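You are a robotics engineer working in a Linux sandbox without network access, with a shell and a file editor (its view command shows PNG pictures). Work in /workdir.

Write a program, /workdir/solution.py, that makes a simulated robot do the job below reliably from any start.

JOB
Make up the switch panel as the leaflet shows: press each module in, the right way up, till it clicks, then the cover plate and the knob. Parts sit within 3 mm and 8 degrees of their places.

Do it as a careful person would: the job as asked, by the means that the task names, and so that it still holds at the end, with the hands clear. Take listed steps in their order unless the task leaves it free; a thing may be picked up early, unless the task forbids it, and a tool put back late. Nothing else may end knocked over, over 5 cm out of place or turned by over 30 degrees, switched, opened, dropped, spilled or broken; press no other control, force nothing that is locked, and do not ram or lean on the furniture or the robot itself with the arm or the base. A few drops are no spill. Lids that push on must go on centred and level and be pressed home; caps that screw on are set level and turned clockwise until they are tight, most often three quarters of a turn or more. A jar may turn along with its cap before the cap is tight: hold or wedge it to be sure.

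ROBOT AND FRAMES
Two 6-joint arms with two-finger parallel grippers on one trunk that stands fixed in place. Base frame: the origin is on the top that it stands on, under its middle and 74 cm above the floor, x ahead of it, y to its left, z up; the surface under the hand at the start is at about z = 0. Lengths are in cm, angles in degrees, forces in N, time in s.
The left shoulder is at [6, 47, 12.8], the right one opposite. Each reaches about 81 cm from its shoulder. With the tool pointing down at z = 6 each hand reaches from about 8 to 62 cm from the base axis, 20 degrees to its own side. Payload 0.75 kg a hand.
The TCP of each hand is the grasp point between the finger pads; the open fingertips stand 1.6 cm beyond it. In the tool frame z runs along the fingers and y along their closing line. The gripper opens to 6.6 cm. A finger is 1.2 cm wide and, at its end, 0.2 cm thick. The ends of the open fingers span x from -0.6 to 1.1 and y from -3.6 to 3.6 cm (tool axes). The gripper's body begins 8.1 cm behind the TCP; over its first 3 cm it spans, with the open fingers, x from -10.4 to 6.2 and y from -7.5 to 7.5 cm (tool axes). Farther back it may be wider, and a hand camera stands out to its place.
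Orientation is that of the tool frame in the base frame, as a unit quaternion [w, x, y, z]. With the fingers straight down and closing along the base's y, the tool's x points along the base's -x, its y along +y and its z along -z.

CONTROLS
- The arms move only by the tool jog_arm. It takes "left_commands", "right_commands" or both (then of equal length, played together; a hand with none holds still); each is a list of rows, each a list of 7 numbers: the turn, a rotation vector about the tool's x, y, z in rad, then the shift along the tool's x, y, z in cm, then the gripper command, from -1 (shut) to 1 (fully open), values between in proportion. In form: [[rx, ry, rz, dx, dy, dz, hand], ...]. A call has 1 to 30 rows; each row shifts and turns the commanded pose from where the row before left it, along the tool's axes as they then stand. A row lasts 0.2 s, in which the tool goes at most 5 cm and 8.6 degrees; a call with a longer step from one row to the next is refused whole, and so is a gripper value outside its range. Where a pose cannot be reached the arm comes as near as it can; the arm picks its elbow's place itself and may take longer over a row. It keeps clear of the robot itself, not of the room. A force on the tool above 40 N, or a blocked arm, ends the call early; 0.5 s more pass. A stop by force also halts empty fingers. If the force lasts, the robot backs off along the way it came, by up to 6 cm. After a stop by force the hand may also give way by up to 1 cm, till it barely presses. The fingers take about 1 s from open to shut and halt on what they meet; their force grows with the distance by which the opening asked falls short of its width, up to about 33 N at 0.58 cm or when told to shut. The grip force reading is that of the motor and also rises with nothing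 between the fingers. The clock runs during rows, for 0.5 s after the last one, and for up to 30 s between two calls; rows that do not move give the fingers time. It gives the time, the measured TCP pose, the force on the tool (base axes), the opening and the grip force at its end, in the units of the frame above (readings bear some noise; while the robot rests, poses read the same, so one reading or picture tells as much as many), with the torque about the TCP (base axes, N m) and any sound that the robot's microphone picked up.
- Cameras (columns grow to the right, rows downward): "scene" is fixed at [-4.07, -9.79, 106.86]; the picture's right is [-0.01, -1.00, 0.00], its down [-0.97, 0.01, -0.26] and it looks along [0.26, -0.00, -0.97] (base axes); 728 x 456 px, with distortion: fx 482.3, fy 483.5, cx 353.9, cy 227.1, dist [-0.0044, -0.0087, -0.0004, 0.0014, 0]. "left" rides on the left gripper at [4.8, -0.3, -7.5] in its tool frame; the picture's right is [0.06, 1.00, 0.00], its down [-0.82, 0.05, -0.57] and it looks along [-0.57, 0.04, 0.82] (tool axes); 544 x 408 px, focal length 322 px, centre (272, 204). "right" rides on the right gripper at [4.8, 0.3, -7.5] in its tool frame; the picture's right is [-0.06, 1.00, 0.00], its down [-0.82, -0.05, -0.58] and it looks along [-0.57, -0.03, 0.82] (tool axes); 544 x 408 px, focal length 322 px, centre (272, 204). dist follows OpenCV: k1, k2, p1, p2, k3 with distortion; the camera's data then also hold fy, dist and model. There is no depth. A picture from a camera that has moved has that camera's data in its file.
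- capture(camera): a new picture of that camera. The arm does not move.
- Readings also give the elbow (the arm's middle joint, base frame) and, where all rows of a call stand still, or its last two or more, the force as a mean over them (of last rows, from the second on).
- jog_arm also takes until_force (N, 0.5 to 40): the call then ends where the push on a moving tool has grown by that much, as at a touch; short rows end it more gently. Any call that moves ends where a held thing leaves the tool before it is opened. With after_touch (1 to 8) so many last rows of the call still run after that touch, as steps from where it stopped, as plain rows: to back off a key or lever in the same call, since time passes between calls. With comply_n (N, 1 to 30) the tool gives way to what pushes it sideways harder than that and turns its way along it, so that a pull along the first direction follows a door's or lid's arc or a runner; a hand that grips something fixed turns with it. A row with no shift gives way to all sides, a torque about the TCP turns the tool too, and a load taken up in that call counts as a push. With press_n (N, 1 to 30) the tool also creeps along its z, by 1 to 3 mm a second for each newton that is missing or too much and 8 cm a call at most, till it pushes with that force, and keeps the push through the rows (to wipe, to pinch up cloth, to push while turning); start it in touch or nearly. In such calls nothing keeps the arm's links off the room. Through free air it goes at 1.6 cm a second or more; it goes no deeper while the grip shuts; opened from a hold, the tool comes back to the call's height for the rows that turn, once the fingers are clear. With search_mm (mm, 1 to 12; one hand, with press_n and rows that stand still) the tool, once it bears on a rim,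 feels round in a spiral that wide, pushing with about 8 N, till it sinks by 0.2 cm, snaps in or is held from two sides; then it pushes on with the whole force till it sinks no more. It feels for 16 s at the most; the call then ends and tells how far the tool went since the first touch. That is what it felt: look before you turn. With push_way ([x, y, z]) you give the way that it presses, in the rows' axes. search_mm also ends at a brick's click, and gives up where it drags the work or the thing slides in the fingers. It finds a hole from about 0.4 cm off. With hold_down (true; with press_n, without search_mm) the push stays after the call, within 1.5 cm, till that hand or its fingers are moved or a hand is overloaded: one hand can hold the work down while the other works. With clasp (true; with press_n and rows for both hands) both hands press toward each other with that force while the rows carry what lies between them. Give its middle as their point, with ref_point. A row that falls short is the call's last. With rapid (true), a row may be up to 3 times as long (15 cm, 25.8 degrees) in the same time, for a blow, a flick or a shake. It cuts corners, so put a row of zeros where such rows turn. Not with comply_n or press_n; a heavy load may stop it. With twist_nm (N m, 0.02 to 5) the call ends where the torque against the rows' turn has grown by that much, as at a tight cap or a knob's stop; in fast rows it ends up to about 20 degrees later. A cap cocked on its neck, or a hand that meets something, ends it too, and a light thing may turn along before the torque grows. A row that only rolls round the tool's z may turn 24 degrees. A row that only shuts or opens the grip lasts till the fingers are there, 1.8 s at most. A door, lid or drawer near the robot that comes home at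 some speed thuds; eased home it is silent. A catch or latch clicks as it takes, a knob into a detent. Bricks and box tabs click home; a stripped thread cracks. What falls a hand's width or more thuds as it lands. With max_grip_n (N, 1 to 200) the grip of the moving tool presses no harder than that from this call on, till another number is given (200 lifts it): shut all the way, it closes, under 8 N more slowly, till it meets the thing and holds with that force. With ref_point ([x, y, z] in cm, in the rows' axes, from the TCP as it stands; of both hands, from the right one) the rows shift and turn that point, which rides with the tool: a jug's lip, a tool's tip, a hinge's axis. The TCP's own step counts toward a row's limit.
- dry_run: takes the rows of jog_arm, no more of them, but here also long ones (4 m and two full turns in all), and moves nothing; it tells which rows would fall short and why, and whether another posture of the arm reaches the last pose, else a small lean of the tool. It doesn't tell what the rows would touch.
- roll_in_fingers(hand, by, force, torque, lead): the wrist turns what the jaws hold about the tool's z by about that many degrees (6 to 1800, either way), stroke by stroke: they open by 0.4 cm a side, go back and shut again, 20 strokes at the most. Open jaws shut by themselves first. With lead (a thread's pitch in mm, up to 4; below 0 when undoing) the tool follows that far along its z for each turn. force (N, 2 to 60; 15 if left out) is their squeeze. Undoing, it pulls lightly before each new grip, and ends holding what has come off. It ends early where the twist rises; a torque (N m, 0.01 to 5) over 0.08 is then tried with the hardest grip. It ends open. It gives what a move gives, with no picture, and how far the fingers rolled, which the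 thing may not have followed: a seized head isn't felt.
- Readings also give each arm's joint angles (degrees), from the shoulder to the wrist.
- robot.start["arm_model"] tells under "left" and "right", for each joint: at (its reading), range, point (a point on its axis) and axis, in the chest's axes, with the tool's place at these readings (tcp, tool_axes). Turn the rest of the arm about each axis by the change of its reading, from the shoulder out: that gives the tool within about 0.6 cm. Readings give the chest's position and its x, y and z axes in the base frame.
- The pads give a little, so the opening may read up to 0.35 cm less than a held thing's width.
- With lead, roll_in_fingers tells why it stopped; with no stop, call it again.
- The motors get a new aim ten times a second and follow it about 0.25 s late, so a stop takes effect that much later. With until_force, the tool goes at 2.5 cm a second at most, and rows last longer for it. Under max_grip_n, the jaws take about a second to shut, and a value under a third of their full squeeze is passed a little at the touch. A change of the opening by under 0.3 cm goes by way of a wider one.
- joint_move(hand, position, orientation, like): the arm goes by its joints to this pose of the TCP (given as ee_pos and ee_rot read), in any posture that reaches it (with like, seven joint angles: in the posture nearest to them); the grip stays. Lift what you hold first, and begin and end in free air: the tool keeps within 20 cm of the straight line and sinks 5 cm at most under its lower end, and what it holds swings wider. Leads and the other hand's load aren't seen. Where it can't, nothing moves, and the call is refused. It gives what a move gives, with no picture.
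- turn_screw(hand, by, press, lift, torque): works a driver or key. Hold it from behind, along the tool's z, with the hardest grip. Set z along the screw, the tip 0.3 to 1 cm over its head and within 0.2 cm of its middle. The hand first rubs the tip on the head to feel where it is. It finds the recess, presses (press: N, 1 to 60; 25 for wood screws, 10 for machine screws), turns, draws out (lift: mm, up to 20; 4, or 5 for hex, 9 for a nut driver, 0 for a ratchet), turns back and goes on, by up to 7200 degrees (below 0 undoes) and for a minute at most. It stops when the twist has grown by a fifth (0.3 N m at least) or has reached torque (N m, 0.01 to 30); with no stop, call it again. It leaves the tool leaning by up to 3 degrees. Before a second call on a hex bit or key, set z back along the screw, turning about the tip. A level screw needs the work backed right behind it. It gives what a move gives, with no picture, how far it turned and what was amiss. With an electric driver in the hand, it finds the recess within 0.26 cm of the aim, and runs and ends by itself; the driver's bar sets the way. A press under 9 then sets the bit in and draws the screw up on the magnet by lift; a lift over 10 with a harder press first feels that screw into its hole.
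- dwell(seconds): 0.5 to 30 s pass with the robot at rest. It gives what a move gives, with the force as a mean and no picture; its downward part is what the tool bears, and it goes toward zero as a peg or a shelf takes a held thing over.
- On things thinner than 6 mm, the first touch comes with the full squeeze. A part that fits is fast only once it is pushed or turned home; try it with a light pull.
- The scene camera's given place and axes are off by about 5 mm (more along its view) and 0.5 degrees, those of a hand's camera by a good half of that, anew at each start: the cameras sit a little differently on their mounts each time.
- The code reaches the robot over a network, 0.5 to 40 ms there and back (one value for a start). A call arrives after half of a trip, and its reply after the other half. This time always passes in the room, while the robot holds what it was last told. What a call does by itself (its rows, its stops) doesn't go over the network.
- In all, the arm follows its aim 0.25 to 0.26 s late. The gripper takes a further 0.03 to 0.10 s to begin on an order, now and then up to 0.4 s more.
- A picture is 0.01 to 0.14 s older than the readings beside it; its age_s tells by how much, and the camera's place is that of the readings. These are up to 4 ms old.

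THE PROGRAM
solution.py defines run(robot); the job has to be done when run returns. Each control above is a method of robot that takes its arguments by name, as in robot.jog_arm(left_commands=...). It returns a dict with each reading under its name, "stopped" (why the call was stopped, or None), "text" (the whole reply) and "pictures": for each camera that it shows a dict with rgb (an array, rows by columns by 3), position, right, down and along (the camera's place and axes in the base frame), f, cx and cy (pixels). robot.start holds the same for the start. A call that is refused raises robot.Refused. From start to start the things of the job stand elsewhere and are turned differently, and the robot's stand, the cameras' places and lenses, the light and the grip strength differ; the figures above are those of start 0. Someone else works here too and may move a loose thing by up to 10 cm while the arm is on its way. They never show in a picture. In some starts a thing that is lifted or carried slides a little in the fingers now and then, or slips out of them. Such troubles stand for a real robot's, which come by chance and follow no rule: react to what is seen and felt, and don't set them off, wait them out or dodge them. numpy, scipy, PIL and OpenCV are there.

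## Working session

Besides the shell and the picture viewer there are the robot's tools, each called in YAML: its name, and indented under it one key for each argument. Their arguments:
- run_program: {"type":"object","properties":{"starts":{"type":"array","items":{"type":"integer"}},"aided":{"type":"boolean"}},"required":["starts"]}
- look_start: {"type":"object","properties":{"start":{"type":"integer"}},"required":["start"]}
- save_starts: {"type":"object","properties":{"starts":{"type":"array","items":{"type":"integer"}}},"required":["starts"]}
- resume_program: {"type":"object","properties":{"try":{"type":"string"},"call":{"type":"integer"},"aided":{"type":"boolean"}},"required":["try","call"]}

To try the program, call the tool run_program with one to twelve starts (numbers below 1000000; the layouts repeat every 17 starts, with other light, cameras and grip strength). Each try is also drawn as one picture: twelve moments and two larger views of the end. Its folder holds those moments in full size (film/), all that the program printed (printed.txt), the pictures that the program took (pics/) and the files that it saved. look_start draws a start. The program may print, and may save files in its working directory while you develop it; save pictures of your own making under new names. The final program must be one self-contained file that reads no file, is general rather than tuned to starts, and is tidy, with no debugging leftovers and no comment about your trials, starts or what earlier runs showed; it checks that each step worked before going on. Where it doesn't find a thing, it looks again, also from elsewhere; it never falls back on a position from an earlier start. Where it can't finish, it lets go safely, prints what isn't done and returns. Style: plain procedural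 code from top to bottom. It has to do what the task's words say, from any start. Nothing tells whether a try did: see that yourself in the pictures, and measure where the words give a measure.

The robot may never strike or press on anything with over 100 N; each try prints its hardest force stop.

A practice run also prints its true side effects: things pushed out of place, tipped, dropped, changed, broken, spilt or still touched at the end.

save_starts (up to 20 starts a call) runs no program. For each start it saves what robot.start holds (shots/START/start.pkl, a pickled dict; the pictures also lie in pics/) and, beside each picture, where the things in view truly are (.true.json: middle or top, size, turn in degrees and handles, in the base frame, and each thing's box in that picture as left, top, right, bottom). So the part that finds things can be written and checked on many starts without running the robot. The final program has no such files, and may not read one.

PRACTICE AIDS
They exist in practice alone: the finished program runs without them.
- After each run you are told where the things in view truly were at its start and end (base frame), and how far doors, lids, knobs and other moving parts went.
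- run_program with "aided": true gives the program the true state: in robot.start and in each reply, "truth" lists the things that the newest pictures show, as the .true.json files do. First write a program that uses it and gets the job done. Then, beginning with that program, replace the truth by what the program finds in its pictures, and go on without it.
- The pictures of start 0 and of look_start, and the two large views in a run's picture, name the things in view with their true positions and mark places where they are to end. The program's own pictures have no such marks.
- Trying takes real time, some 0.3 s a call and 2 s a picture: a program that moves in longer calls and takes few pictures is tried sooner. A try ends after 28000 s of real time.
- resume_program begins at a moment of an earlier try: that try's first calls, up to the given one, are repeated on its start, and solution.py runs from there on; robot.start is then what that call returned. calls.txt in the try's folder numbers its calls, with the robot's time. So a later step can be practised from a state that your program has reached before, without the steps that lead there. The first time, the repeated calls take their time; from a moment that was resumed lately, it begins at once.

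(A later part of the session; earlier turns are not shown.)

```bash
cd /workdir && wc -l src/*.py harness.py && cat src/h_job.py
```

```text
    65 src/a_base.py
   106 src/b_parts.py
   464 src/c_vision.py
   215 src/d_arm.py
   171 src/e_room.py
   213 src/f_look.py
   199 src/f_search.py
   169 src/g_plan.py
   455 src/h_job.py
    43 harness.py
  2100 total

# ---------------------------------------------------------------- picking up and putting down

ROUGH = np.array([1.5, 1.5, 1.5, 0.12, 0.12, 0.2])


def still_holds(job, arm):
    """False once the part has left the fingers; where that happened is noted."""
    held = arm["held"]
    if held and arm["width"] < held["width"] - 0.9:
        trace("LOST", held["kind"], arm["width"], carry(true_tool(arm), TIP))
        job["lost"], arm["held"] = {"kind": held["kind"], "place": true_tool(arm) @ held["in_hand"]}, None
    return bool(arm["held"])


def agrees(part, planned):
    """Whether a part is as planned. If it looks the same in several turns, it is given the one nearest to the plan."""
    kind = part["kind"] if upright(part["place"]) else shape_of(part["kind"])
    step = {"knob": 5, "blank": 180, "amber": 180, "cover": 180}.get(kind, 360)
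    if not upright(part["place"]):
        step = {"knob": 5, "socket": 90}.get(kind, 180)
    part["place"] = min((part["place"] @ turned(z=turn) for turn in range(0, 360, step)),
                        key=lambda place: norm(gap(place, planned["place"])[:3]))
    same = kind == (planned["kind"] if upright(part["place"]) else shape_of(planned["kind"]))
    return same and norm(gap(part["place"], planned["place"])[:3]) < 15


def find_again(job, arm, planned, near):
    """The planned part as the hand's camera now shows it, or None if it isn't there like that."""
    view = look(arm)
    if not near:
        notice_parts(job, view, arm)
    old = next((part for part in job["parts"] if norm(place_of(part) - place_of(planned)) < 2.5), planned)
    part = track(view, old, 12 if near or "searched" in old else 30)
    job["parts"] = without(job["parts"], old)
    if part is None:
        if near:
            notice_parts(job, view, arm)
        return None
    if near and part["kind"] not in ("cover", "knob") and upright(part["place"]):
        kind, place, clear = read_face(view, shape_of(part["kind"]), part["place"])
        trace("face", kind, clear)
        if clear > 0.05:
            part.update(kind=kind, place=place, blur=0.03)
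    job["parts"].append(part)
    return part if agrees(part, planned) else None


def pick(job, arm, planned, grip):
    """Take hold of a part and lift it. False if the hand can't get there or the fingers miss it.

    If the part turns out to lie otherwise than planned, it is only noted as it is.
    """
    opening = grip["width"] + PLAY
    if not go_to(job, arm, hover(planned["place"] @ grip["tool"]), opening):
        return False
    part = find_again(job, arm, planned, False)
    if not part:
        return True
    tool = part["place"] @ grip["tool"]
    play = 0.6 if part["kind"] == "cover" else PLAY
    if strain(arm, tool) + crowding(job, arm, obstacles(job, but=part), tool, grip["width"] + play) == np.inf:
        return norm(gap(part["place"], planned["place"])[3:]) > 0.3
    if not glide(arm, over(tool), 2.0):
        return False
    part = find_again(job, arm, part, True)
    if not part:
        return True
    tool = part["place"] @ grip["tool"]
    if settle(arm, over(tool), TIP, 2 * ROUGH) and glide(arm, tool, 1.0):
        settle(arm, tool, TIP, ROUGH * (1, 1, 1, 1, 1, 0.5))
    miss = carry(inverse(tool) @ true_tool(arm), TIP) - TIP
    trace("grasp", miss)
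    if max(abs(miss) / (0.5, 0.5, 0.35)) > 1:
        return False
    set_opening(arm, 0)
    trace("width", arm["width"], grip["width"])
    if not -0.6 < arm["width"] - grip["width"] < 0.2:
        set_opening(arm, opening)
        job["parts"], job["lost"] = without(job["parts"], part), part
        return False
    in_hand = inverse(true_tool(arm)) @ part["place"]
    in_hand[:3, :3], in_hand[1, 3] = inverse(grip["tool"])[:3, :3], 0
    arm["held"] = dict(part, in_hand=in_hand, width=grip["width"], known=upright(part["place"]))
    job["parts"], job["looked"] = without(job["parts"], part), []
    if rise(arm) and still_holds(job, arm):
        see_held(arm, look(arm))
    return True


def let_go(arm, play):
    set_opening(arm, arm["held"]["width"] + play)
    arm["held"] = None


def put_down(job, arm, place):
    """Put the held part on the table. False if the hand can't get there."""
    held = arm["held"]
    planned = place @ inverse(held["in_hand"])
    if not go_to(job, arm, hover(planned)):
        return False
    view = look(arm)
    see_held(arm, view)
    notice_parts(job, view, arm)
    tool = place @ inverse(held["in_hand"])
    if norm(gap(tool, planned)[:3]) > 8 or any(norm(place_of(part) - place[:3, 3]) < 5 for part in job["parts"]):
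        return True
    if not (glide(arm, over(tool), 2.0) and glide(arm, over(tool, 0.6), 1.0)):
        return False
    dip(arm, true_tool(arm)[2, 3] - tool[2, 3] + 0.3)
    if still_holds(job, arm):
        let_go(arm, PLAY)
        job["upset"] |= place[2, 2] < 0.99
        if upright(place):
            place = resting(held["kind"], turned(z=heading(place)), *place_of(dict(held, place=place))[:2])
        job["parts"].append({"kind": held["kind"], "place": place, "blur": 0.1 if held["known"] else 1.0})
        if rise(arm):
            notice_parts(job, look(arm), arm)
    return True


# ---------------------------------------------------------------- setting in and pressing home


def sight_target(job, arm, target, sunk=False):
    """Where a pose on the frame lies as the hand's camera now shows it; None if panel or held part don't show."""
    if not still_holds(job, arm):
        return None
    view, held = look(arm), arm["held"]
    if not see_held(arm, view, sunk):
        return None
    return see_panel(job, view, target, held["kind"], [true_tool(arm) @ held["in_hand"]])


def line_up(job, arm, step, target):
    """Hold the part over its target so that the shoulder alone can lower it in. Gives the target as seen, or None."""
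    held, goal = arm["held"], None
    planned = held["in_hand"]
    for attempt in range(6):
        goal = sight_target(job, arm, target)
        if goal is None or norm(gap(held["in_hand"], planned)[:3]) > 8:
            return None
        entering = goal @ moved(z=step["entry"]) @ inverse(held["in_hand"])
        ready = swung(arm, entering, step["over"] - step["entry"])
        miss = gap(true_tool(arm) @ held["in_hand"], ready @ held["in_hand"])
        trace("miss", miss)
        if max(abs(miss) / step["tolerance"]) < 1.4:
            break
        if norm(miss[3:]) > 0.6 and not glide(arm, ready, 1.2):
            return None
        if not settle(arm, ready, held["in_hand"][:3, 3], step["tolerance"]):
            return None
    return goal


def set_in(job, arm, step, target):
    """Lower the held part into its place and let go of it. False if it doesn't go in."""
    held, ends = arm["held"], np.array([(0, 0, 0), step["top"]])
    tool = job["frame"] @ target @ moved(z=step["release"]) @ inverse(held["in_hand"])
    goal = line_up(job, arm, step, target) if go_to(job, arm, hover(tool)) else None
    for leeway in (0, 0, 0.2):
        if goal is None:
            break
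        dip(arm, (inverse(goal) @ true_tool(arm) @ held["in_hand"])[2, 3] - step["release"] + 0.1)
        goal = sight_target(job, arm, target, sunk=True)
        if goal is not None:
            miss = carry(inverse(goal) @ true_tool(arm) @ held["in_hand"], ends) - ends
            trace("lowered", miss.ravel(), six(inverse(goal) @ true_tool(arm) @ held["in_hand"])[:3])
            if abs(miss[:, :2]).max() > 0.45:
                break
            if miss[0, 2] < step["caught"] + leeway:
                let_go(arm, 0.6)
                return True
    return False


def see_set(job, view, step, target):
    """The target and the pose of the part that has been set in there, as a picture shows them.

    The pose is None if the part doesn't show there, or has tipped over. Of a module that is home only the face shows.
    """
    kind, goal = step["kind"], job["frame"] @ target
    seen = see_panel(job, view, target, kind, [goal, goal @ moved(z=step["entry"])])
    goal = goal if seen is None else seen
    if "slot" in step:
        (plate, paint), *marks = FACES[kind]
        fit = fit_edges(view, [(plate[-4:] * (1.03, 1.015, 1), paint), *marks], goal, goal @ moved(z=FACE_HEIGHT),
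                        (0.5, 0.5, 0.7, 0.06, 0.06, 0.08), reaches=(5, 4, 3, 2))
        trace("home", fit["share"], six(inverse(goal) @ fit["place"]))
        if fit["share"] > 0.78:
            return goal, fit["place"]
    tilts = {"cover": ((0, 0, 0), (0, 3, 0), (0, -3, 0)), "knob": ((0, 0, 0),)}.get(kind, ((0, 0, 0), (7, 0, 0), (-7, 0, 0)))
    slack = (2, 2, 0.01 if kind == "knob" else 2, *2 * [0.4 if kind == "cover" else 0.1], 0.5)
    fit = best_of([fit_edges(view, FACES[kind], goal @ pose(tilt, (0, 0, z)), goal, slack)
                   for z in np.linspace(0, step["entry"], 5) for tilt in tilts], "share")
    trace("lies", fit["share"], six(inverse(goal) @ fit["place"]))
    return goal, fit["place"] if fit["share"] > (0.68 if "slot" in step else 0.55) else None


def press(arm, spot, opening, forces, slides=()):
    """Press straight down on a spot with the fingertips, harder and harder till something snaps.

    The fingertips then rub through the given slides, with the last force.
    """
    tool, snaps = true_tool(arm), arm["sounds"].count("snap")
    tool[:3, 3] += spot + (0, 0, 0.6) - carry(tool, TIP)
    down = (-tool[2, :3]).tolist()
    going = (set_opening(arm, opening) and glide(arm, moved(z=RISE - 0.6) @ tool, 2.0) and glide(arm, tool, 1.0)
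             and settle(arm, tool, TIP, ROUGH * (2, 2, 2, 1, 1, 1.5)))
    for force in forces:
        if going and arm["sounds"].count("snap") == snaps:
            going = send(arm, [arm["aim"]] * 7, press_n=force, push_way=down)
            trace("press", force, carry(true_tool(arm), TIP) - spot)
    if going and len(slides):
        arm["aim"], touching = resting_aim(arm), true_tool(arm)
        follow(arm, [moved(*slide) @ touching for slide in slides], press_n=forces[-1], push_way=down)
        trace("rubbed", carry(true_tool(arm), TIP) - spot)
    arm["aim"] = arm["q"].copy()
    glide(arm, moved(z=RISE + 1) @ true_tool(arm), 1.5, 0.0)
    reset_aim(arm)


def come_over(job, step, target, opening):
    """Bring the hand that can best press on a part over its place. Gives the arm and its pose at the part, or None twice."""
    for attempt in range(3):
        arm, tool = press_pose(job, carry(job["frame"] @ target, step["top"]), step["spread"])
        if arm is None or go_to(job, arm, hover(tool), opening):
            return arm, tool
        job["failed"].append(tool)
    return None, None


def press_home(job, step, target):
    """Press a part that has been set in till it has snapped and sits flush. False if it doesn't, or isn't there.

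    A cover plate that rides on the modules is first slid off them.
    """
    kind, presses, misses = step["kind"], 0, 0
    for attempt in range(10):
        arm, tool = come_over(job, step, target, 5)
        if arm is None or misses == 3:
            break
        view = look(arm)
        goal, place = see_set(job, view, step, target)
        if place is None:
            misses += 1
            job["failed"] += [tool, tool]
            continue
        offset = inverse(goal) @ place
        if offset[2, 3] < (0.8 if kind == "knob" else 0.25) and "snap" in job["sounds"]:
            return True
        if presses and kind not in ("cover", "knob"):
            seen, turn, clear = read_face(view, shape_of(kind), place)
            part = {"kind": seen, "place": turn, "blur": 0.03}
            if clear > 0.1 and not agrees(part, {"kind": kind, "place": place}):
                job["parts"].append(part)
                return False
        if presses == 4:
            if offset[2, 3] < 0.15:
                return True
            break
        if kind == "cover" and carry(offset, np.vstack(BODIES[kind]) * (1, 1, 0))[:, 2].max() > 0.7:
            back = (goal - place)[:3, 3] * (1, 1, 0)
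            slides = [back * share for share in (0.3, 0.6, 1)] + list(back + np.tile(disc(0.3, 0, count=10), (2, 1)))
            press(arm, carry(place, step["top"]), 0, (3, 4), slides)
        else:
            presses += 1
            forces = (8, 14, 20, 26, 30, 30) if "slot" in step else (8, 14, 18)
            press(arm, carry(place, step["top"]), step["spread"], forces)
    job["lost"] = {"kind": kind, "place": job["frame"] @ target}
    return False


def press_again(job, steps):
    """A pop tells that a catch has let go, which doesn't show: press all that is in once more, till none pops."""
    for attempt in range(4):
        if not job["popped"] and "pop" not in job["sounds"]:
            return True
        job["popped"] = False
        job["sounds"].clear()
        for step in [step for step in steps if step["done"] and not (step["kind"] == "regulator" and steps[-1]["done"])]:
            arm, _ = come_over(job, step, step["targets"][0], step["spread"])
            if arm:
                press(arm, carry(job["frame"] @ step["targets"][0], step["top"]), step["spread"], (12, 18))
    return False


# ---------------------------------------------------------------- the job

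TRIES = 24


def list_steps(job):
    """For each part in turn: its targets on the frame, the spot to press on, and how exactly to line it up.

    The heights over the target tell where it is lined up (over), where it meets its place (entry),
    how far it is lowered (release) and how far it must have come to be let go (caught).
    """
    steps = []
    for slot in job["slots"]:
        turns = (0, 180) if slot["kind"] in ("blank", "amber") else (0,)
        top = SOLIDS[slot["kind"]][2 if slot["kind"] in ("plain", "red", "amber") else 1][0][:, 2].max()
        steps.append({"kind": slot["kind"], "slot": slot, "targets": [seat(slot) @ turned(z=turn) for turn in turns],
                      "over": 3.8, "entry": 2.5, "caught": 1.65, "release": 1.4 if slot["kind"] in WIDE else 1.2,
                      "clear": 1.4, "top": (0.2 * (slot["kind"] == "red"), 0, top),
                      "tolerance": np.array([1.2, 1.2, 1.0, 0.06, 0.06, 0.25])})
    steps.append({"kind": "cover", "targets": [np.eye(4), turned(z=180)],
                  "over": 2.2, "entry": 0.85, "caught": 1.8, "release": 0.95, "clear": 2.2, "top": (0, 0, 0.8),
                  "tolerance": np.array([0.6, 0.6, 0.25, 0.05, 0.05, 0.25])})
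    regulator = next(seat(slot) for slot in job["slots"] if slot["kind"] == "regulator") @ moved(z=FACE_HEIGHT)
    steps.append({"kind": "knob", "targets": [regulator @ turned(z=turn) for turn in range(0, 360, 30)],
                  "over": 1.9, "entry": 1.1, "caught": 0.85, "release": 0.45, "clear": 0.7, "top": (0, 0, 1.6),
                  "tolerance": np.array([1.5, 1.5, 20, 0.04, 0.04, 0.25])})
    return [dict(step, done=False, tries=0, spread=2.0 * (step["kind"] == "regulator")) for step in steps]


def astray(job, part):
    """Whether a loose part lies on its side, or on the panel."""
    x, y, _ = carry(inverse(job["frame"]), place_of(part))
    return part["kind"] != "cover" and (not upright(part["place"]) or abs(x) < 12.5 and abs(y) < 10)


def choose_move(job, step):
    """The next move for the held part, else for a part that has gone astray, else for a part of the step's kind."""
    goals = [job["frame"] @ target @ moved(z=step["clear"]) for target in step["targets"]]
    for arm in job["arms"]:
        if arm["held"]:
            wanted = arm["held"]["known"] and arm["held"]["kind"] == step["kind"]
            return wanted and best_plan(job, [arm["held"]], goals, arm) or best_plan(job, [arm["held"]], [], arm)
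    strays = [part for part in job["parts"] if astray(job, part) and still_loose(job, part["kind"])]
    return (step["tries"] < TRIES / 2 and best_plan(job, strays, [])
            or best_plan(job, [part for part in job["parts"] if part["kind"] == step["kind"] and not astray(job, part)], goals))


def fallen_in(job, step):
    """The target over which a loose part of the step's kind lies, ready to be pressed; None if there is none."""
    corners = np.vstack(BODIES[step["kind"]])
    for part, target in itertools.product(job["parts"], step["targets"]):
        goal = {"kind": step["kind"], "place": job["frame"] @ target}
        if covers(goal, part) and agrees(part, goal) and abs(carry(part["place"] - goal["place"], corners)[:, :2]).max() < 0.8:
            job["parts"] = without(job["parts"], part)
            return target
    return None


def make_move(job, step, move):
    """Pick a part up, put it down or set it in. Gives its target once it has been set in, else None."""
    arm, grip, part = move["arm"], move["grip"], move["part"]
    trace("plan", part["kind"], move["cost"], arm["hand"], "held" if arm["held"] else part["place"][:2, 3], grip["width"],
          six(grip["tool"] @ turned(y=180)), move["end"][:3, 3], move["goal"])
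    if not arm["held"]:
        if not pick(job, arm, part, grip):
            job["failed"].append(part["place"] @ grip["tool"])
    elif move["goal"] is None:
        if not put_down(job, arm, move["end"]):
            job["failed"].append(move["end"] @ grip["tool"])
    elif set_in(job, arm, step, step["targets"][move["goal"]]):
        return step["targets"][move["goal"]]
    else:
        job["failed"].append(move["end"] @ grip["tool"])
    return None


def do_step(job, step):
    """Fetch a part of the step's kind, set it in and press it home. False if that doesn't come off."""
    job["looked"], step["tries"] = [], 0
    while step["tries"] < TRIES:
        holding = any([still_holds(job, arm) for arm in job["arms"]])
        job["popped"] |= "pop" in job["sounds"]
        job["sounds"].clear()
        if job["lost"]:
            find_lost(job)
        move = choose_move(job, step)
        target = make_move(job, step, move) if move else fallen_in(job, step)
        if not move and target is None:
            if holding or not look_further(job, step["kind"]):
                return False
            continue
        step["tries"] += 1
        if target is not None and press_home(job, step, target):
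            job["upset"] = any(astray(job, part) for part in job["parts"])
            return True
    return False


def find_frame(job):
    """Find the panel's frame and the leaflet from above, with the arms drawn aside. False if they don't show."""
    for swing in (0, -45, 45):
        for arm in job["arms"]:
            aside = pose((0, 0, arm["side"] * swing), shoulder(arm) * (1, 1, 0)) @ pose((0, 180, 0), (25, 0, 27))
            near = drawn_in(arm, true_tool(arm), 25, 27)
            follow(arm, sweep(arm, true_tool(arm), near) + sweep(arm, near, aside))
        view = look_from_above(job)
        score, frame = match_plate(view, FRAME_TOP, frame_weights, range(-141, -38, 3))
        fit = fit_edges(view, SOLIDS["frame"][:1], frame, frame, (0.01, 0.01, 3, 1, 1, 0.01), reaches=(4, 3, 2))
        trace("frame", score, fit["share"], six(fit["place"]))
        if score > 0.25 and fit["share"] > 0.6:
            job.update(frame=fit["place"], frame_in_scene=fit["place"], leaflet=find_leaflet(view, fit["place"]))
            return True
    return False


def begin(robot):
    """Find the panel, calibrate both arms on it and note the loose parts. None if the panel doesn't show."""
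    sounds = []
    job = {"robot": robot, "arms": [make_arm(robot, hand, sounds) for hand in ("left", "right")], "sounds": sounds,
           "slots": [dict(slot, home=False) for slot in leaflet_slots()], "cover_home": False, "parts": [], "rests": [],
           "frame": np.eye(4), "frame_in_scene": np.eye(4), "failed": [], "looked": [], "searched": [], "lost": None,
           "fell": None, "upset": False, "popped": False}
    for arm in job["arms"]:
        reset_aim(arm)
    if not find_frame(job):
        return None
    for arm in job["arms"]:
        if not calibrate(job, arm):
            calibrate(job, arm)
        trace("errors", arm["errors"], six(job["frame"]))
    job["leaflet"] = moved(*gap(job["frame"], job["frame_in_scene"])[3:]) @ job["leaflet"]
    survey(job)
    return job


def finish(job):
    """Put down what is still held and draw both hands back."""
    for arm in job["arms"]:
        for attempt in range(4):
            move = still_holds(job, arm) and best_plan(job, [arm["held"]], [], arm)
            if move and not put_down(job, arm, move["end"]):
                job["failed"].append(move["end"] @ move["grip"]["tool"])
    for arm in job["arms"]:
        park(job, arm)


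def run(robot):
    job = begin(robot)
    if job is None:
        print("Nothing is done: the panel's frame was not found.")
        return
    steps, fast = list_steps(job), True
    for stage in (steps[:-2], steps[-2:-1], steps[-1:]):
        for step in stage + stage:
            if not step["done"]:
                trace("STEP", step["kind"])
                step["done"] = do_step(job, step)
                step.get("slot", {})["home"] = step["done"]
        job["cover_home"] = steps[-2]["done"]
        fast = press_again(job, steps)
        if not all(step["done"] for step in stage):
            break
    finish(job)
    undone = [step["kind"] for step in steps if not step["done"]]
    if undone:
        print("Not done:", ", ".join(undone))
    if not fast:
        print("A catch keeps letting go; not all parts may be fast.")
```

```bash
cd /workdir && cat src/a_base.py src/b_parts.py src/d_arm.py
```

```text
"""Make up the switch panel: press in the thirteen modules, then the cover plate and the knob.

Lengths are in cm and angles in degrees. A pose is a 4 x 4 matrix. The frame of a part has its origin
under the part's middle, y toward the top of the leaflet and z out of its face.
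"""
import itertools
import re

import cv2
import numpy as np
from scipy.optimize import least_squares
from scipy.spatial import ConvexHull
from scipy.spatial.transform import Rotation

# ---------------------------------------------------------------- poses


def pose(turn=(0, 0, 0), shift=(0, 0, 0)):
    """Pose from a rotation vector in degrees and a shift."""
    result = np.eye(4)
    result[:3, :3] = cv2.Rodrigues(np.radians(np.asarray(turn, float)))[0]
    result[:3, 3] = shift
    return result


def moved(x=0.0, y=0.0, z=0.0):
    return pose(shift=(x, y, z))


def turned(x=0.0, y=0.0, z=0.0):
    return pose(turn=(x, y, z))


def inverse(a):
    result = np.eye(4)
    result[:3, :3] = a[:3, :3].T
    result[:3, 3] = -a[:3, :3].T @ a[:3, 3]
    return result


def carry(a, points):
    return np.asarray(points, float) @ a[:3, :3].T + a[:3, 3]


def six(a):
    """Rotation vector in degrees and shift of a pose."""
    return np.r_[Rotation.from_matrix(a[:3, :3]).as_rotvec(degrees=True), a[:3, 3]]


def gap(a, b):
    """Turn and shift from b to a along the outer axes."""
    return np.r_[six(a @ inverse(b))[:3], a[:3, 3] - b[:3, 3]]


def heading(a):
    return np.degrees(np.arctan2(a[1, 0], a[0, 0]))


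def norm(vector):
    return float(np.linalg.norm(vector))


def without(items, item):
    return [other for other in items if other is not item]


# ---------------------------------------------------------------- the parts, as lists of convex solids

PITCH = 2.25
ROW_Y = 3.65
FRAME_TOP = 5.15
FRAME_HALF = (10.08, 7.475)
BODY_HEIGHT = 2.2
FACE_HEIGHT = 3.05
LEAFLET_ROWS = (("plain", "plain", "plain", "plain", "red", "blank", "regulator"),
                ("charger", "amber", "red", "socket", "red", "socket"))
COVER_BARS = ((10.37, 1.32, 0, 0), (10.37, 0.895, 0, 6.875), (10.37, 0.895, 0, -6.875), (0.645, 7.77, 9.725, 0),
              (0.645, 7.77, -9.725, 0))
WIDE = ("socket", "regulator")
SHADE = {"white": 1.0, "grey": 0.7, "knob": 0.55, "ribs": 0.48, "rim": 0.75, "amber": 0.6, "red": 0.4, "slot": 0.4,
         "dark": 0.3, "black": 0.3, "mark": 0.25, None: 0.5, "rocker": 1.0, "white top": 1.03, "rocker top": 1.06,
         "black top": 0.34, "white box": 1.0, "black box": 0.3, "dark box": 0.45}
SHADE |= {f"{paint} box {axis}": SHADE[paint + " box"] + 0.01 * (axis + 1) for paint in ("white", "black", "dark") for axis in range(3)}
TINT = {"white": (1, 1, 1), "rocker": (1, 1, 1), "knob": (0.72, 0.72, 0.72), "rim": (0.9, 0.9, 0.9), "amber": (0.95, 0.62, 0.22),
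        "red": (0.8, 0.25, 0.27), "black": (0.36, 0.36, 0.36), "mark": (0.28, 0.28, 0.28)}


def slab(half_x, half_y, z, x=0.0, y=0.0, slope=0.0):
    corners = np.array([(-1, -1), (1, -1), (1, 1), (-1, 1)]) * (half_x, half_y) + (x, y)
    return np.c_[corners, z + slope * corners[:, 1]]


def disc(radius, z, x=0.0, y=0.0, count=16):
    angles = np.arange(count) * 2 * np.pi / count
    return np.c_[x + radius * np.cos(angles), y + radius * np.sin(angles), np.full(count, z)]


def half_width(kind):
    return PITCH * (1 if kind in WIDE else 0.5)


def module_solids(kind):
    half, top = half_width(kind), FACE_HEIGHT
    body = np.vstack([slab(half - 0.325, 1.6, 0), slab(half - 0.125, 1.8, 0.25), slab(half - 0.125, 1.8, BODY_HEIGHT)])
    plate = np.vstack([slab(half - 0.09, 2.18, BODY_HEIGHT), slab(half - 0.025, 2.245, BODY_HEIGHT + 0.07),
                       slab(half - 0.025, 2.245, top - 0.07), slab(half - 0.09, 2.18, top)])
    solids = [(body, "dark"), (plate, "black" if kind == "charger" else "white")]
    if kind in ("plain", "red"):
        solids.append((np.vstack([slab(0.89, 1.93, top), slab(0.88, 1.93, top + 0.245, slope=0.081)]), "rocker"))
    if kind == "plain":
        solids.append((slab(0.52, 0.135, top + 0.26, y=-1.52, slope=0.081), "mark"))
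    if kind == "red":
        solids.append((np.vstack([slab(0.595, 0.39, top + z, y=-1.305) for z in (0.15, 0.495)]), "red"))
    if kind == "amber":
        solids.append((np.vstack([slab(0.69, 1.27, top), slab(0.64, 1.22, top + 0.4)]), "amber"))
    if kind == "charger":
        for y, half_x, half_y in ((0.97, 0.73, 0.3), (-0.55, 0.48, 0.19)):
            solids += [(slab(half_x, half_y, top, y=y), "rim"), (slab(half_x - 0.12, half_y - 0.11, top, y=y), "mark")]
    if kind == "socket":
        for x, y, radius in ((0, 1.25, 0.42), (-1.07, -0.62, 0.3), (1.07, -0.62, 0.3), (-0.89, -1.37, 0.24),
                             (0.89, -1.37, 0.24)):
            solids.append((disc(radius, top, x, y), "mark"))
    if kind == "regulator":
        for step, angle in enumerate(np.radians([200, 145, 90, 35, -20])):
            solids.append((disc(0.07 + 0.033 * step, top, 1.8 * np.cos(angle), 1.8 * np.sin(angle), 8), "mark"))
        solids.append((np.vstack([disc(0.3, top), disc(0.3, top + 1.1)]), "knob"))
    return solids


def creased(solids):
    """A part's solids with the tops of plate and rocker set off, as they show from near."""
    result = []
    for points, paint in solids:
        result.append((points, paint))
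        if paint in ("white", "black", "rocker"):
            result.append((points[-4:] * (1.01, 1.01, 1), paint + " top"))
    return result


def faceted(kind):
    """A part's solids with their faces set off, as they show on any ground and from any side."""
    if kind == "cover":
        return [(bar, "white") for bar in BODIES[kind]] + [(top, "white top") for top, _ in SOLIDS[kind]]
    return [(points, paint + " box" * (kind != "knob")) for points, paint in SOLIDS[kind][:2]]


def leaflet_slots():
    """Kind and place on the frame's top of each module, in the leaflet's order."""
    slots = []
    for row, y in zip(LEAFLET_ROWS, (ROW_Y, -ROW_Y)):
        x = -4 * PITCH
        for kind in row:
            slots.append({"kind": kind, "x": x + half_width(kind), "y": y})
            x += 2 * half_width(kind)
    return slots


def seat(slot):
    """Pose on the frame of a module that is home in its slot."""
    return moved(slot["x"], slot["y"], -BODY_HEIGHT)


SOLIDS = {kind: module_solids(kind) for row in LEAFLET_ROWS for kind in row}
SOLIDS["knob"] = [(np.vstack([disc(1.165, z, count=20) for z in (0, 1.45)]), "ribs"), (disc(1.119, 1.6, count=20), "knob")]
SOLIDS["cover"] = [(slab(half_x, half_y, 0.8, x, y), "white") for half_x, half_y, x, y in COVER_BARS]
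SOLIDS["frame"] = [(slab(*FRAME_HALF, 0), "grey")] + [
    (slab(half_width(slot["kind"]) - 0.063, 1.868, 0, slot["x"], slot["y"]), "slot") for slot in leaflet_slots()]

BODIES = {kind: [np.vstack([points for points, _ in solids])] for kind, solids in SOLIDS.items()}
BODIES["cover"] = [np.vstack([top, top * (1, 1, 0)]) for top, _ in SOLIDS["cover"]]
FACES = {kind: solids[1:] if solids[0][1] == "dark" else solids for kind, solids in SOLIDS.items()}

# ---------------------------------------------------------------- the arms

JOINT_LOW = np.array([-100, -95, 30, -110, 12, -163])
JOINT_HIGH = np.array([150, 66, 160, 110, 120, 163])
FRICTION = np.array([0.33, 0.7, 0.5, 0.2, 0.22, 0.45])
SHAKE = np.array([0.6, 1.3, 1.1, 0.5, 0.55, 0.8])
SCATTER = np.array([0.1, 0.15, 0.15, 0.09, 0.15, 0.12])
FULL_OPENING = 6.6
TIP = np.array([0.28, 0, 1.6])


def shoulder(arm):
    return np.array([6, -47 * arm["side"], 12.8])


def links(arm, q):
    """Poses of the upper arm, the forearm and the tool at these joint angles."""
    side = arm["side"]
    upper = pose((0, 0, side * q[0]), shoulder(arm)) @ turned(y=q[1])
    fore = upper @ pose((0, q[2], 0), (6, 0, 30))
    wrist = fore @ pose((0, 0, side * q[3]), (0, 0, 30)) @ turned(y=q[4])
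    return upper, fore, wrist @ pose((0, 0, side * q[5]), (0, 0, 20))


def angles(arm, tool):
    """Joint angles, elbow up, that bring the tool to a pose (or each of many), or as near as the arm is long."""
    side, upper, offset = arm["side"], np.hypot(6, 30), np.arctan2(6, 30)
    x, y, z = np.moveaxis(tool[..., :3, 3] - 20 * tool[..., :3, 2] - shoulder(arm), -1, 0)
    bend = np.arccos(np.clip((x * x + y * y + z * z - upper ** 2 - 30 ** 2) / (60 * upper), -1, 1))
    lift = np.arctan2(np.hypot(x, y), z) - np.arctan2(30 * np.sin(bend), upper + 30 * np.cos(bend))
    swing, pitch = np.arctan2(y, x), lift + bend
    east, north, up = np.moveaxis(tool[..., :3, :3], (-2, -1), (0, 1))
    outward, across = np.cos(swing) * east + np.sin(swing) * north, np.cos(swing) * north - np.sin(swing) * east
    under, along = np.cos(pitch) * outward - np.sin(pitch) * up, np.sin(pitch) * outward + np.cos(pitch) * up
    return np.degrees(np.stack([side * swing, lift - offset, bend + offset, side * np.arctan2(across[2], under[2]),
                                np.arccos(np.clip(along[2], -1, 1)), side * np.arctan2(along[1], -along[0])], -1))


def overrun(q):
    return np.maximum(JOINT_LOW - q, q - JOINT_HIGH)


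def in_range(q, margin):
    return np.all(overrun(q) <= -margin, axis=-1)


def can_follow(arm, path, margin):
    """Whether these joint angles go at most a margin beyond their range, or beyond where they already are."""
    return bool(np.all(overrun(np.array(path)) <= np.maximum(0, overrun(arm["q"])) + margin))


def make_arm(robot, hand, sounds):
    """q holds the joint readings, aim their commands, errors the offsets of the joints and of the camera."""
    arm = {"robot": robot, "hand": hand, "side": 1 if hand == "right" else -1, "errors": np.zeros(12), "sightings": [],
           "q": np.array(robot.start["arm_model"][hand]["at"])[[0, 1, 3, 4, 5, 6]], "learned": np.zeros((2, 6)),
           "opening": FULL_OPENING, "width": robot.start[hand + "_width"], "held": None, "aim_known": False,
           "sounds": sounds}
    arm["aim"] = arm["q"].copy()
    arm["mount"] = inverse(links(arm, arm["q"])[2]) @ given_place(robot.start["pictures"][hand])
    return arm


def true_tool(arm):
    return links(arm, arm["q"] + arm["errors"][:6])[2]


def true_camera(arm, q, errors):
    return links(arm, q + errors[:6])[2] @ arm["mount"] @ pose(errors[6:9], errors[9:])


def listen(sounds, reply):
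    sounds += re.findall(r"\w+", reply.get("heard") or "")
    return reply


def command(arm, control, **arguments):
    """Use a control that moves the arm and take its readings. False if it is refused, is stopped or falls short."""
    try:
        reply = listen(arm["sounds"], control(**arguments))
    except arm["robot"].Refused as refusal:
        trace("REFUSED", refusal)
        return False
    w, x, y, z = reply[arm["hand"] + "_ee_rot"]
    tool = pose(Rotation.from_quat([x, y, z, w]).as_rotvec(degrees=True), reply[arm["hand"] + "_ee_pos"])
    arm.update(q=angles(arm, tool), width=reply[arm["hand"] + "_width"])
    return not reply["stopped"] and not any("out of reach" in name for name in reply)


def row(start, end, opening):
    step = six(inverse(start) @ end)
    return [*np.radians(step[:3]).tolist(), *step[3:].tolist(), 2 * opening / FULL_OPENING - 1]


def send(arm, aims, **options):
    """Command these joint angles one after the other. False if they are out of range or the arm didn't follow."""
    if not can_follow(arm, aims, 4):
        trace("OUT OF RANGE", aims[-1])
        return False
    tools = [links(arm, arm["aim"])[2]]
    for aim in aims:
        whole = six(inverse(tools[-1]) @ links(arm, aim)[2])
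        count = int(max(norm(whole[:3]) / 8.4, norm(whole[3:]) / 4.9)) + 1
        tools += [tools[-1] @ pose(whole[:3] * share, whole[3:] * share) for share in np.arange(1, count + 1) / count]
    rows = [row(start, end, arm["opening"]) for start, end in zip(tools, tools[1:])]
    went = all(command(arm, arm["robot"].jog_arm, **{arm["hand"] + "_commands": rows[first:first + 30]}, **options)
               for first in range(0, len(rows), 30))
    if went and (options or max(abs(arm["q"] - aims[-1])) < 6):
        arm["aim"] = np.array(aims[-1])
        return True
    trace("DID NOT FOLLOW", went, arm["q"] - aims[-1])
    arm.update(aim=resting_aim(arm), aim_known=False)
    return False


def lead(arm, q, way):
    """How far a command has to lie beyond the angles q, against weight and friction, for joints that move this way."""
    upper, fore, tool = links(arm, q)
    centre = carry(tool, (0, 0, -15))
    levers = [np.cross(link[:3, 1], centre - link[:3, 3])[2] for link in (upper, fore)]
    sag = np.array([0, levers[0] / 41, levers[1] / 60, 0, 0, 0])
    return sag + way * FRICTION + (arm["learned"] * [1 - way, 1 + way]).sum(0) / 2


def resting_aim(arm):
    return arm["q"] + lead(arm, arm["q"], np.zeros(6))


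def reset_aim(arm):
    """Tell the robot outright where to hold the hand, so that its command is known again."""
    aim = resting_aim(arm)
    tool = links(arm, aim)[2]
    x, y, z, w = Rotation.from_matrix(tool[:3, :3]).as_quat().tolist()
    if command(arm, arm["robot"].joint_move, hand=arm["hand"], position=tool[:3, 3].tolist(), orientation=[w, x, y, z],
               like=np.insert(aim, 2, 0).tolist()):
        arm.update(aim=aim, aim_known=True)


def follow(arm, path, learn=0.0, **options):
    """Lead the tool through these true poses, a row for each. False if the robot stopped on the way."""
    goal, way, aims = arm["q"], np.zeros(6), []
    for tool in path:
        step = angles(arm, tool) - arm["errors"][:6] - goal
        going = abs(step) > 0.05
        way, goal = np.where(going, np.sign(step), way), goal + step * going
        aims.append(goal + lead(arm, goal, way))
    if not send(arm, aims + aims[-1:], **options):
        return False
    arm["learned"] += learn * np.clip(goal - arm["q"], -0.5, 0.5) * np.stack([way < 0, way > 0])
    return True


def eased(count):
    """Shares of a way for so many rows, slow at the start and slower at the end."""
    time = np.arange(1, count + 1) / count
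    speed = np.minimum(np.minimum(time / 0.2, (1.05 - time) / 0.4), 1)
    return np.cumsum(speed) / speed.sum()


def straight(start, goal, speed):
    """Poses along a straight move, about speed cm apart."""
    whole = six(inverse(start) @ goal)
    count = int(1.4 * max(norm(whole[3:]) / speed, norm(whole[:3]) / 5)) + 2
    return [start @ pose(whole[:3] * share, whole[3:] * share) for share in eased(count)]


def glide(arm, goal, speed=1.5, learn=0.3):
    return follow(arm, straight(true_tool(arm), goal, speed), learn)


def swung(arm, tool, rise):
    """A pose after the shoulder alone has raised it."""
    q = angles(arm, tool)
    q[1] -= np.degrees(rise / norm((tool[:3, 3] - shoulder(arm))[:2]))
    return links(arm, q)[2]


def dip(arm, depth):
    """Lower the tool by the shoulder alone: the other joints stay put, so it strays least to the side."""
    tool = true_tool(arm)
    return follow(arm, [swung(arm, tool, -depth * share) for share in eased(int(3 * abs(depth)) + 3)])


def settle(arm, goal, point, tolerance):
    """Bring a point of the tool to within a tolerance of where the goal pose puts it. False if the robot stopped.

    Joints stick and slip, so only those that help most are moved, each with a fading shake about its new angle.
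    """
    def misses(q):
        return gap(links(arm, q + arm["errors"][:6])[2] @ moved(*point), goal @ moved(*point)) / tolerance

    extra = np.zeros(6)
    for _ in range(8):
        q, miss = arm["q"], misses(arm["q"])
        if max(abs(miss)) < 1:
            break
        slopes = np.stack([(misses(q + step) - miss) * 10 for step in np.eye(6) * 0.1], 1)
        options = []
        for used in np.array(list(itertools.product((0, 1), repeat=6))[1:]):
            step = -np.linalg.pinv(slopes * used) @ miss * used
            options.append((norm(miss + slopes @ step) ** 2 + 0.2 * np.sum((slopes * used * SCATTER) ** 2), step))
        step = min(options, key=lambda option: option[0])[1]
        step *= min(1, 3 / max(abs(step)))
        centre = q + step + lead(arm, q + step, np.zeros(6)) + extra
        if not send(arm, [centre + np.sign(step) * SHAKE * share for share in (1, -0.88, 0.76, -0.64, 0.52, -0.4, 0)]):
            return False
        short = np.clip(q + step - arm["q"], -0.6, 0.6) * (step != 0)
        extra += 0.25 * short
        arm["learned"] += 0.15 * short
    return True


def set_opening(arm, opening):
    arm["opening"] = float(np.clip(opening, 0, FULL_OPENING))
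    return send(arm, [arm["aim"]])
```

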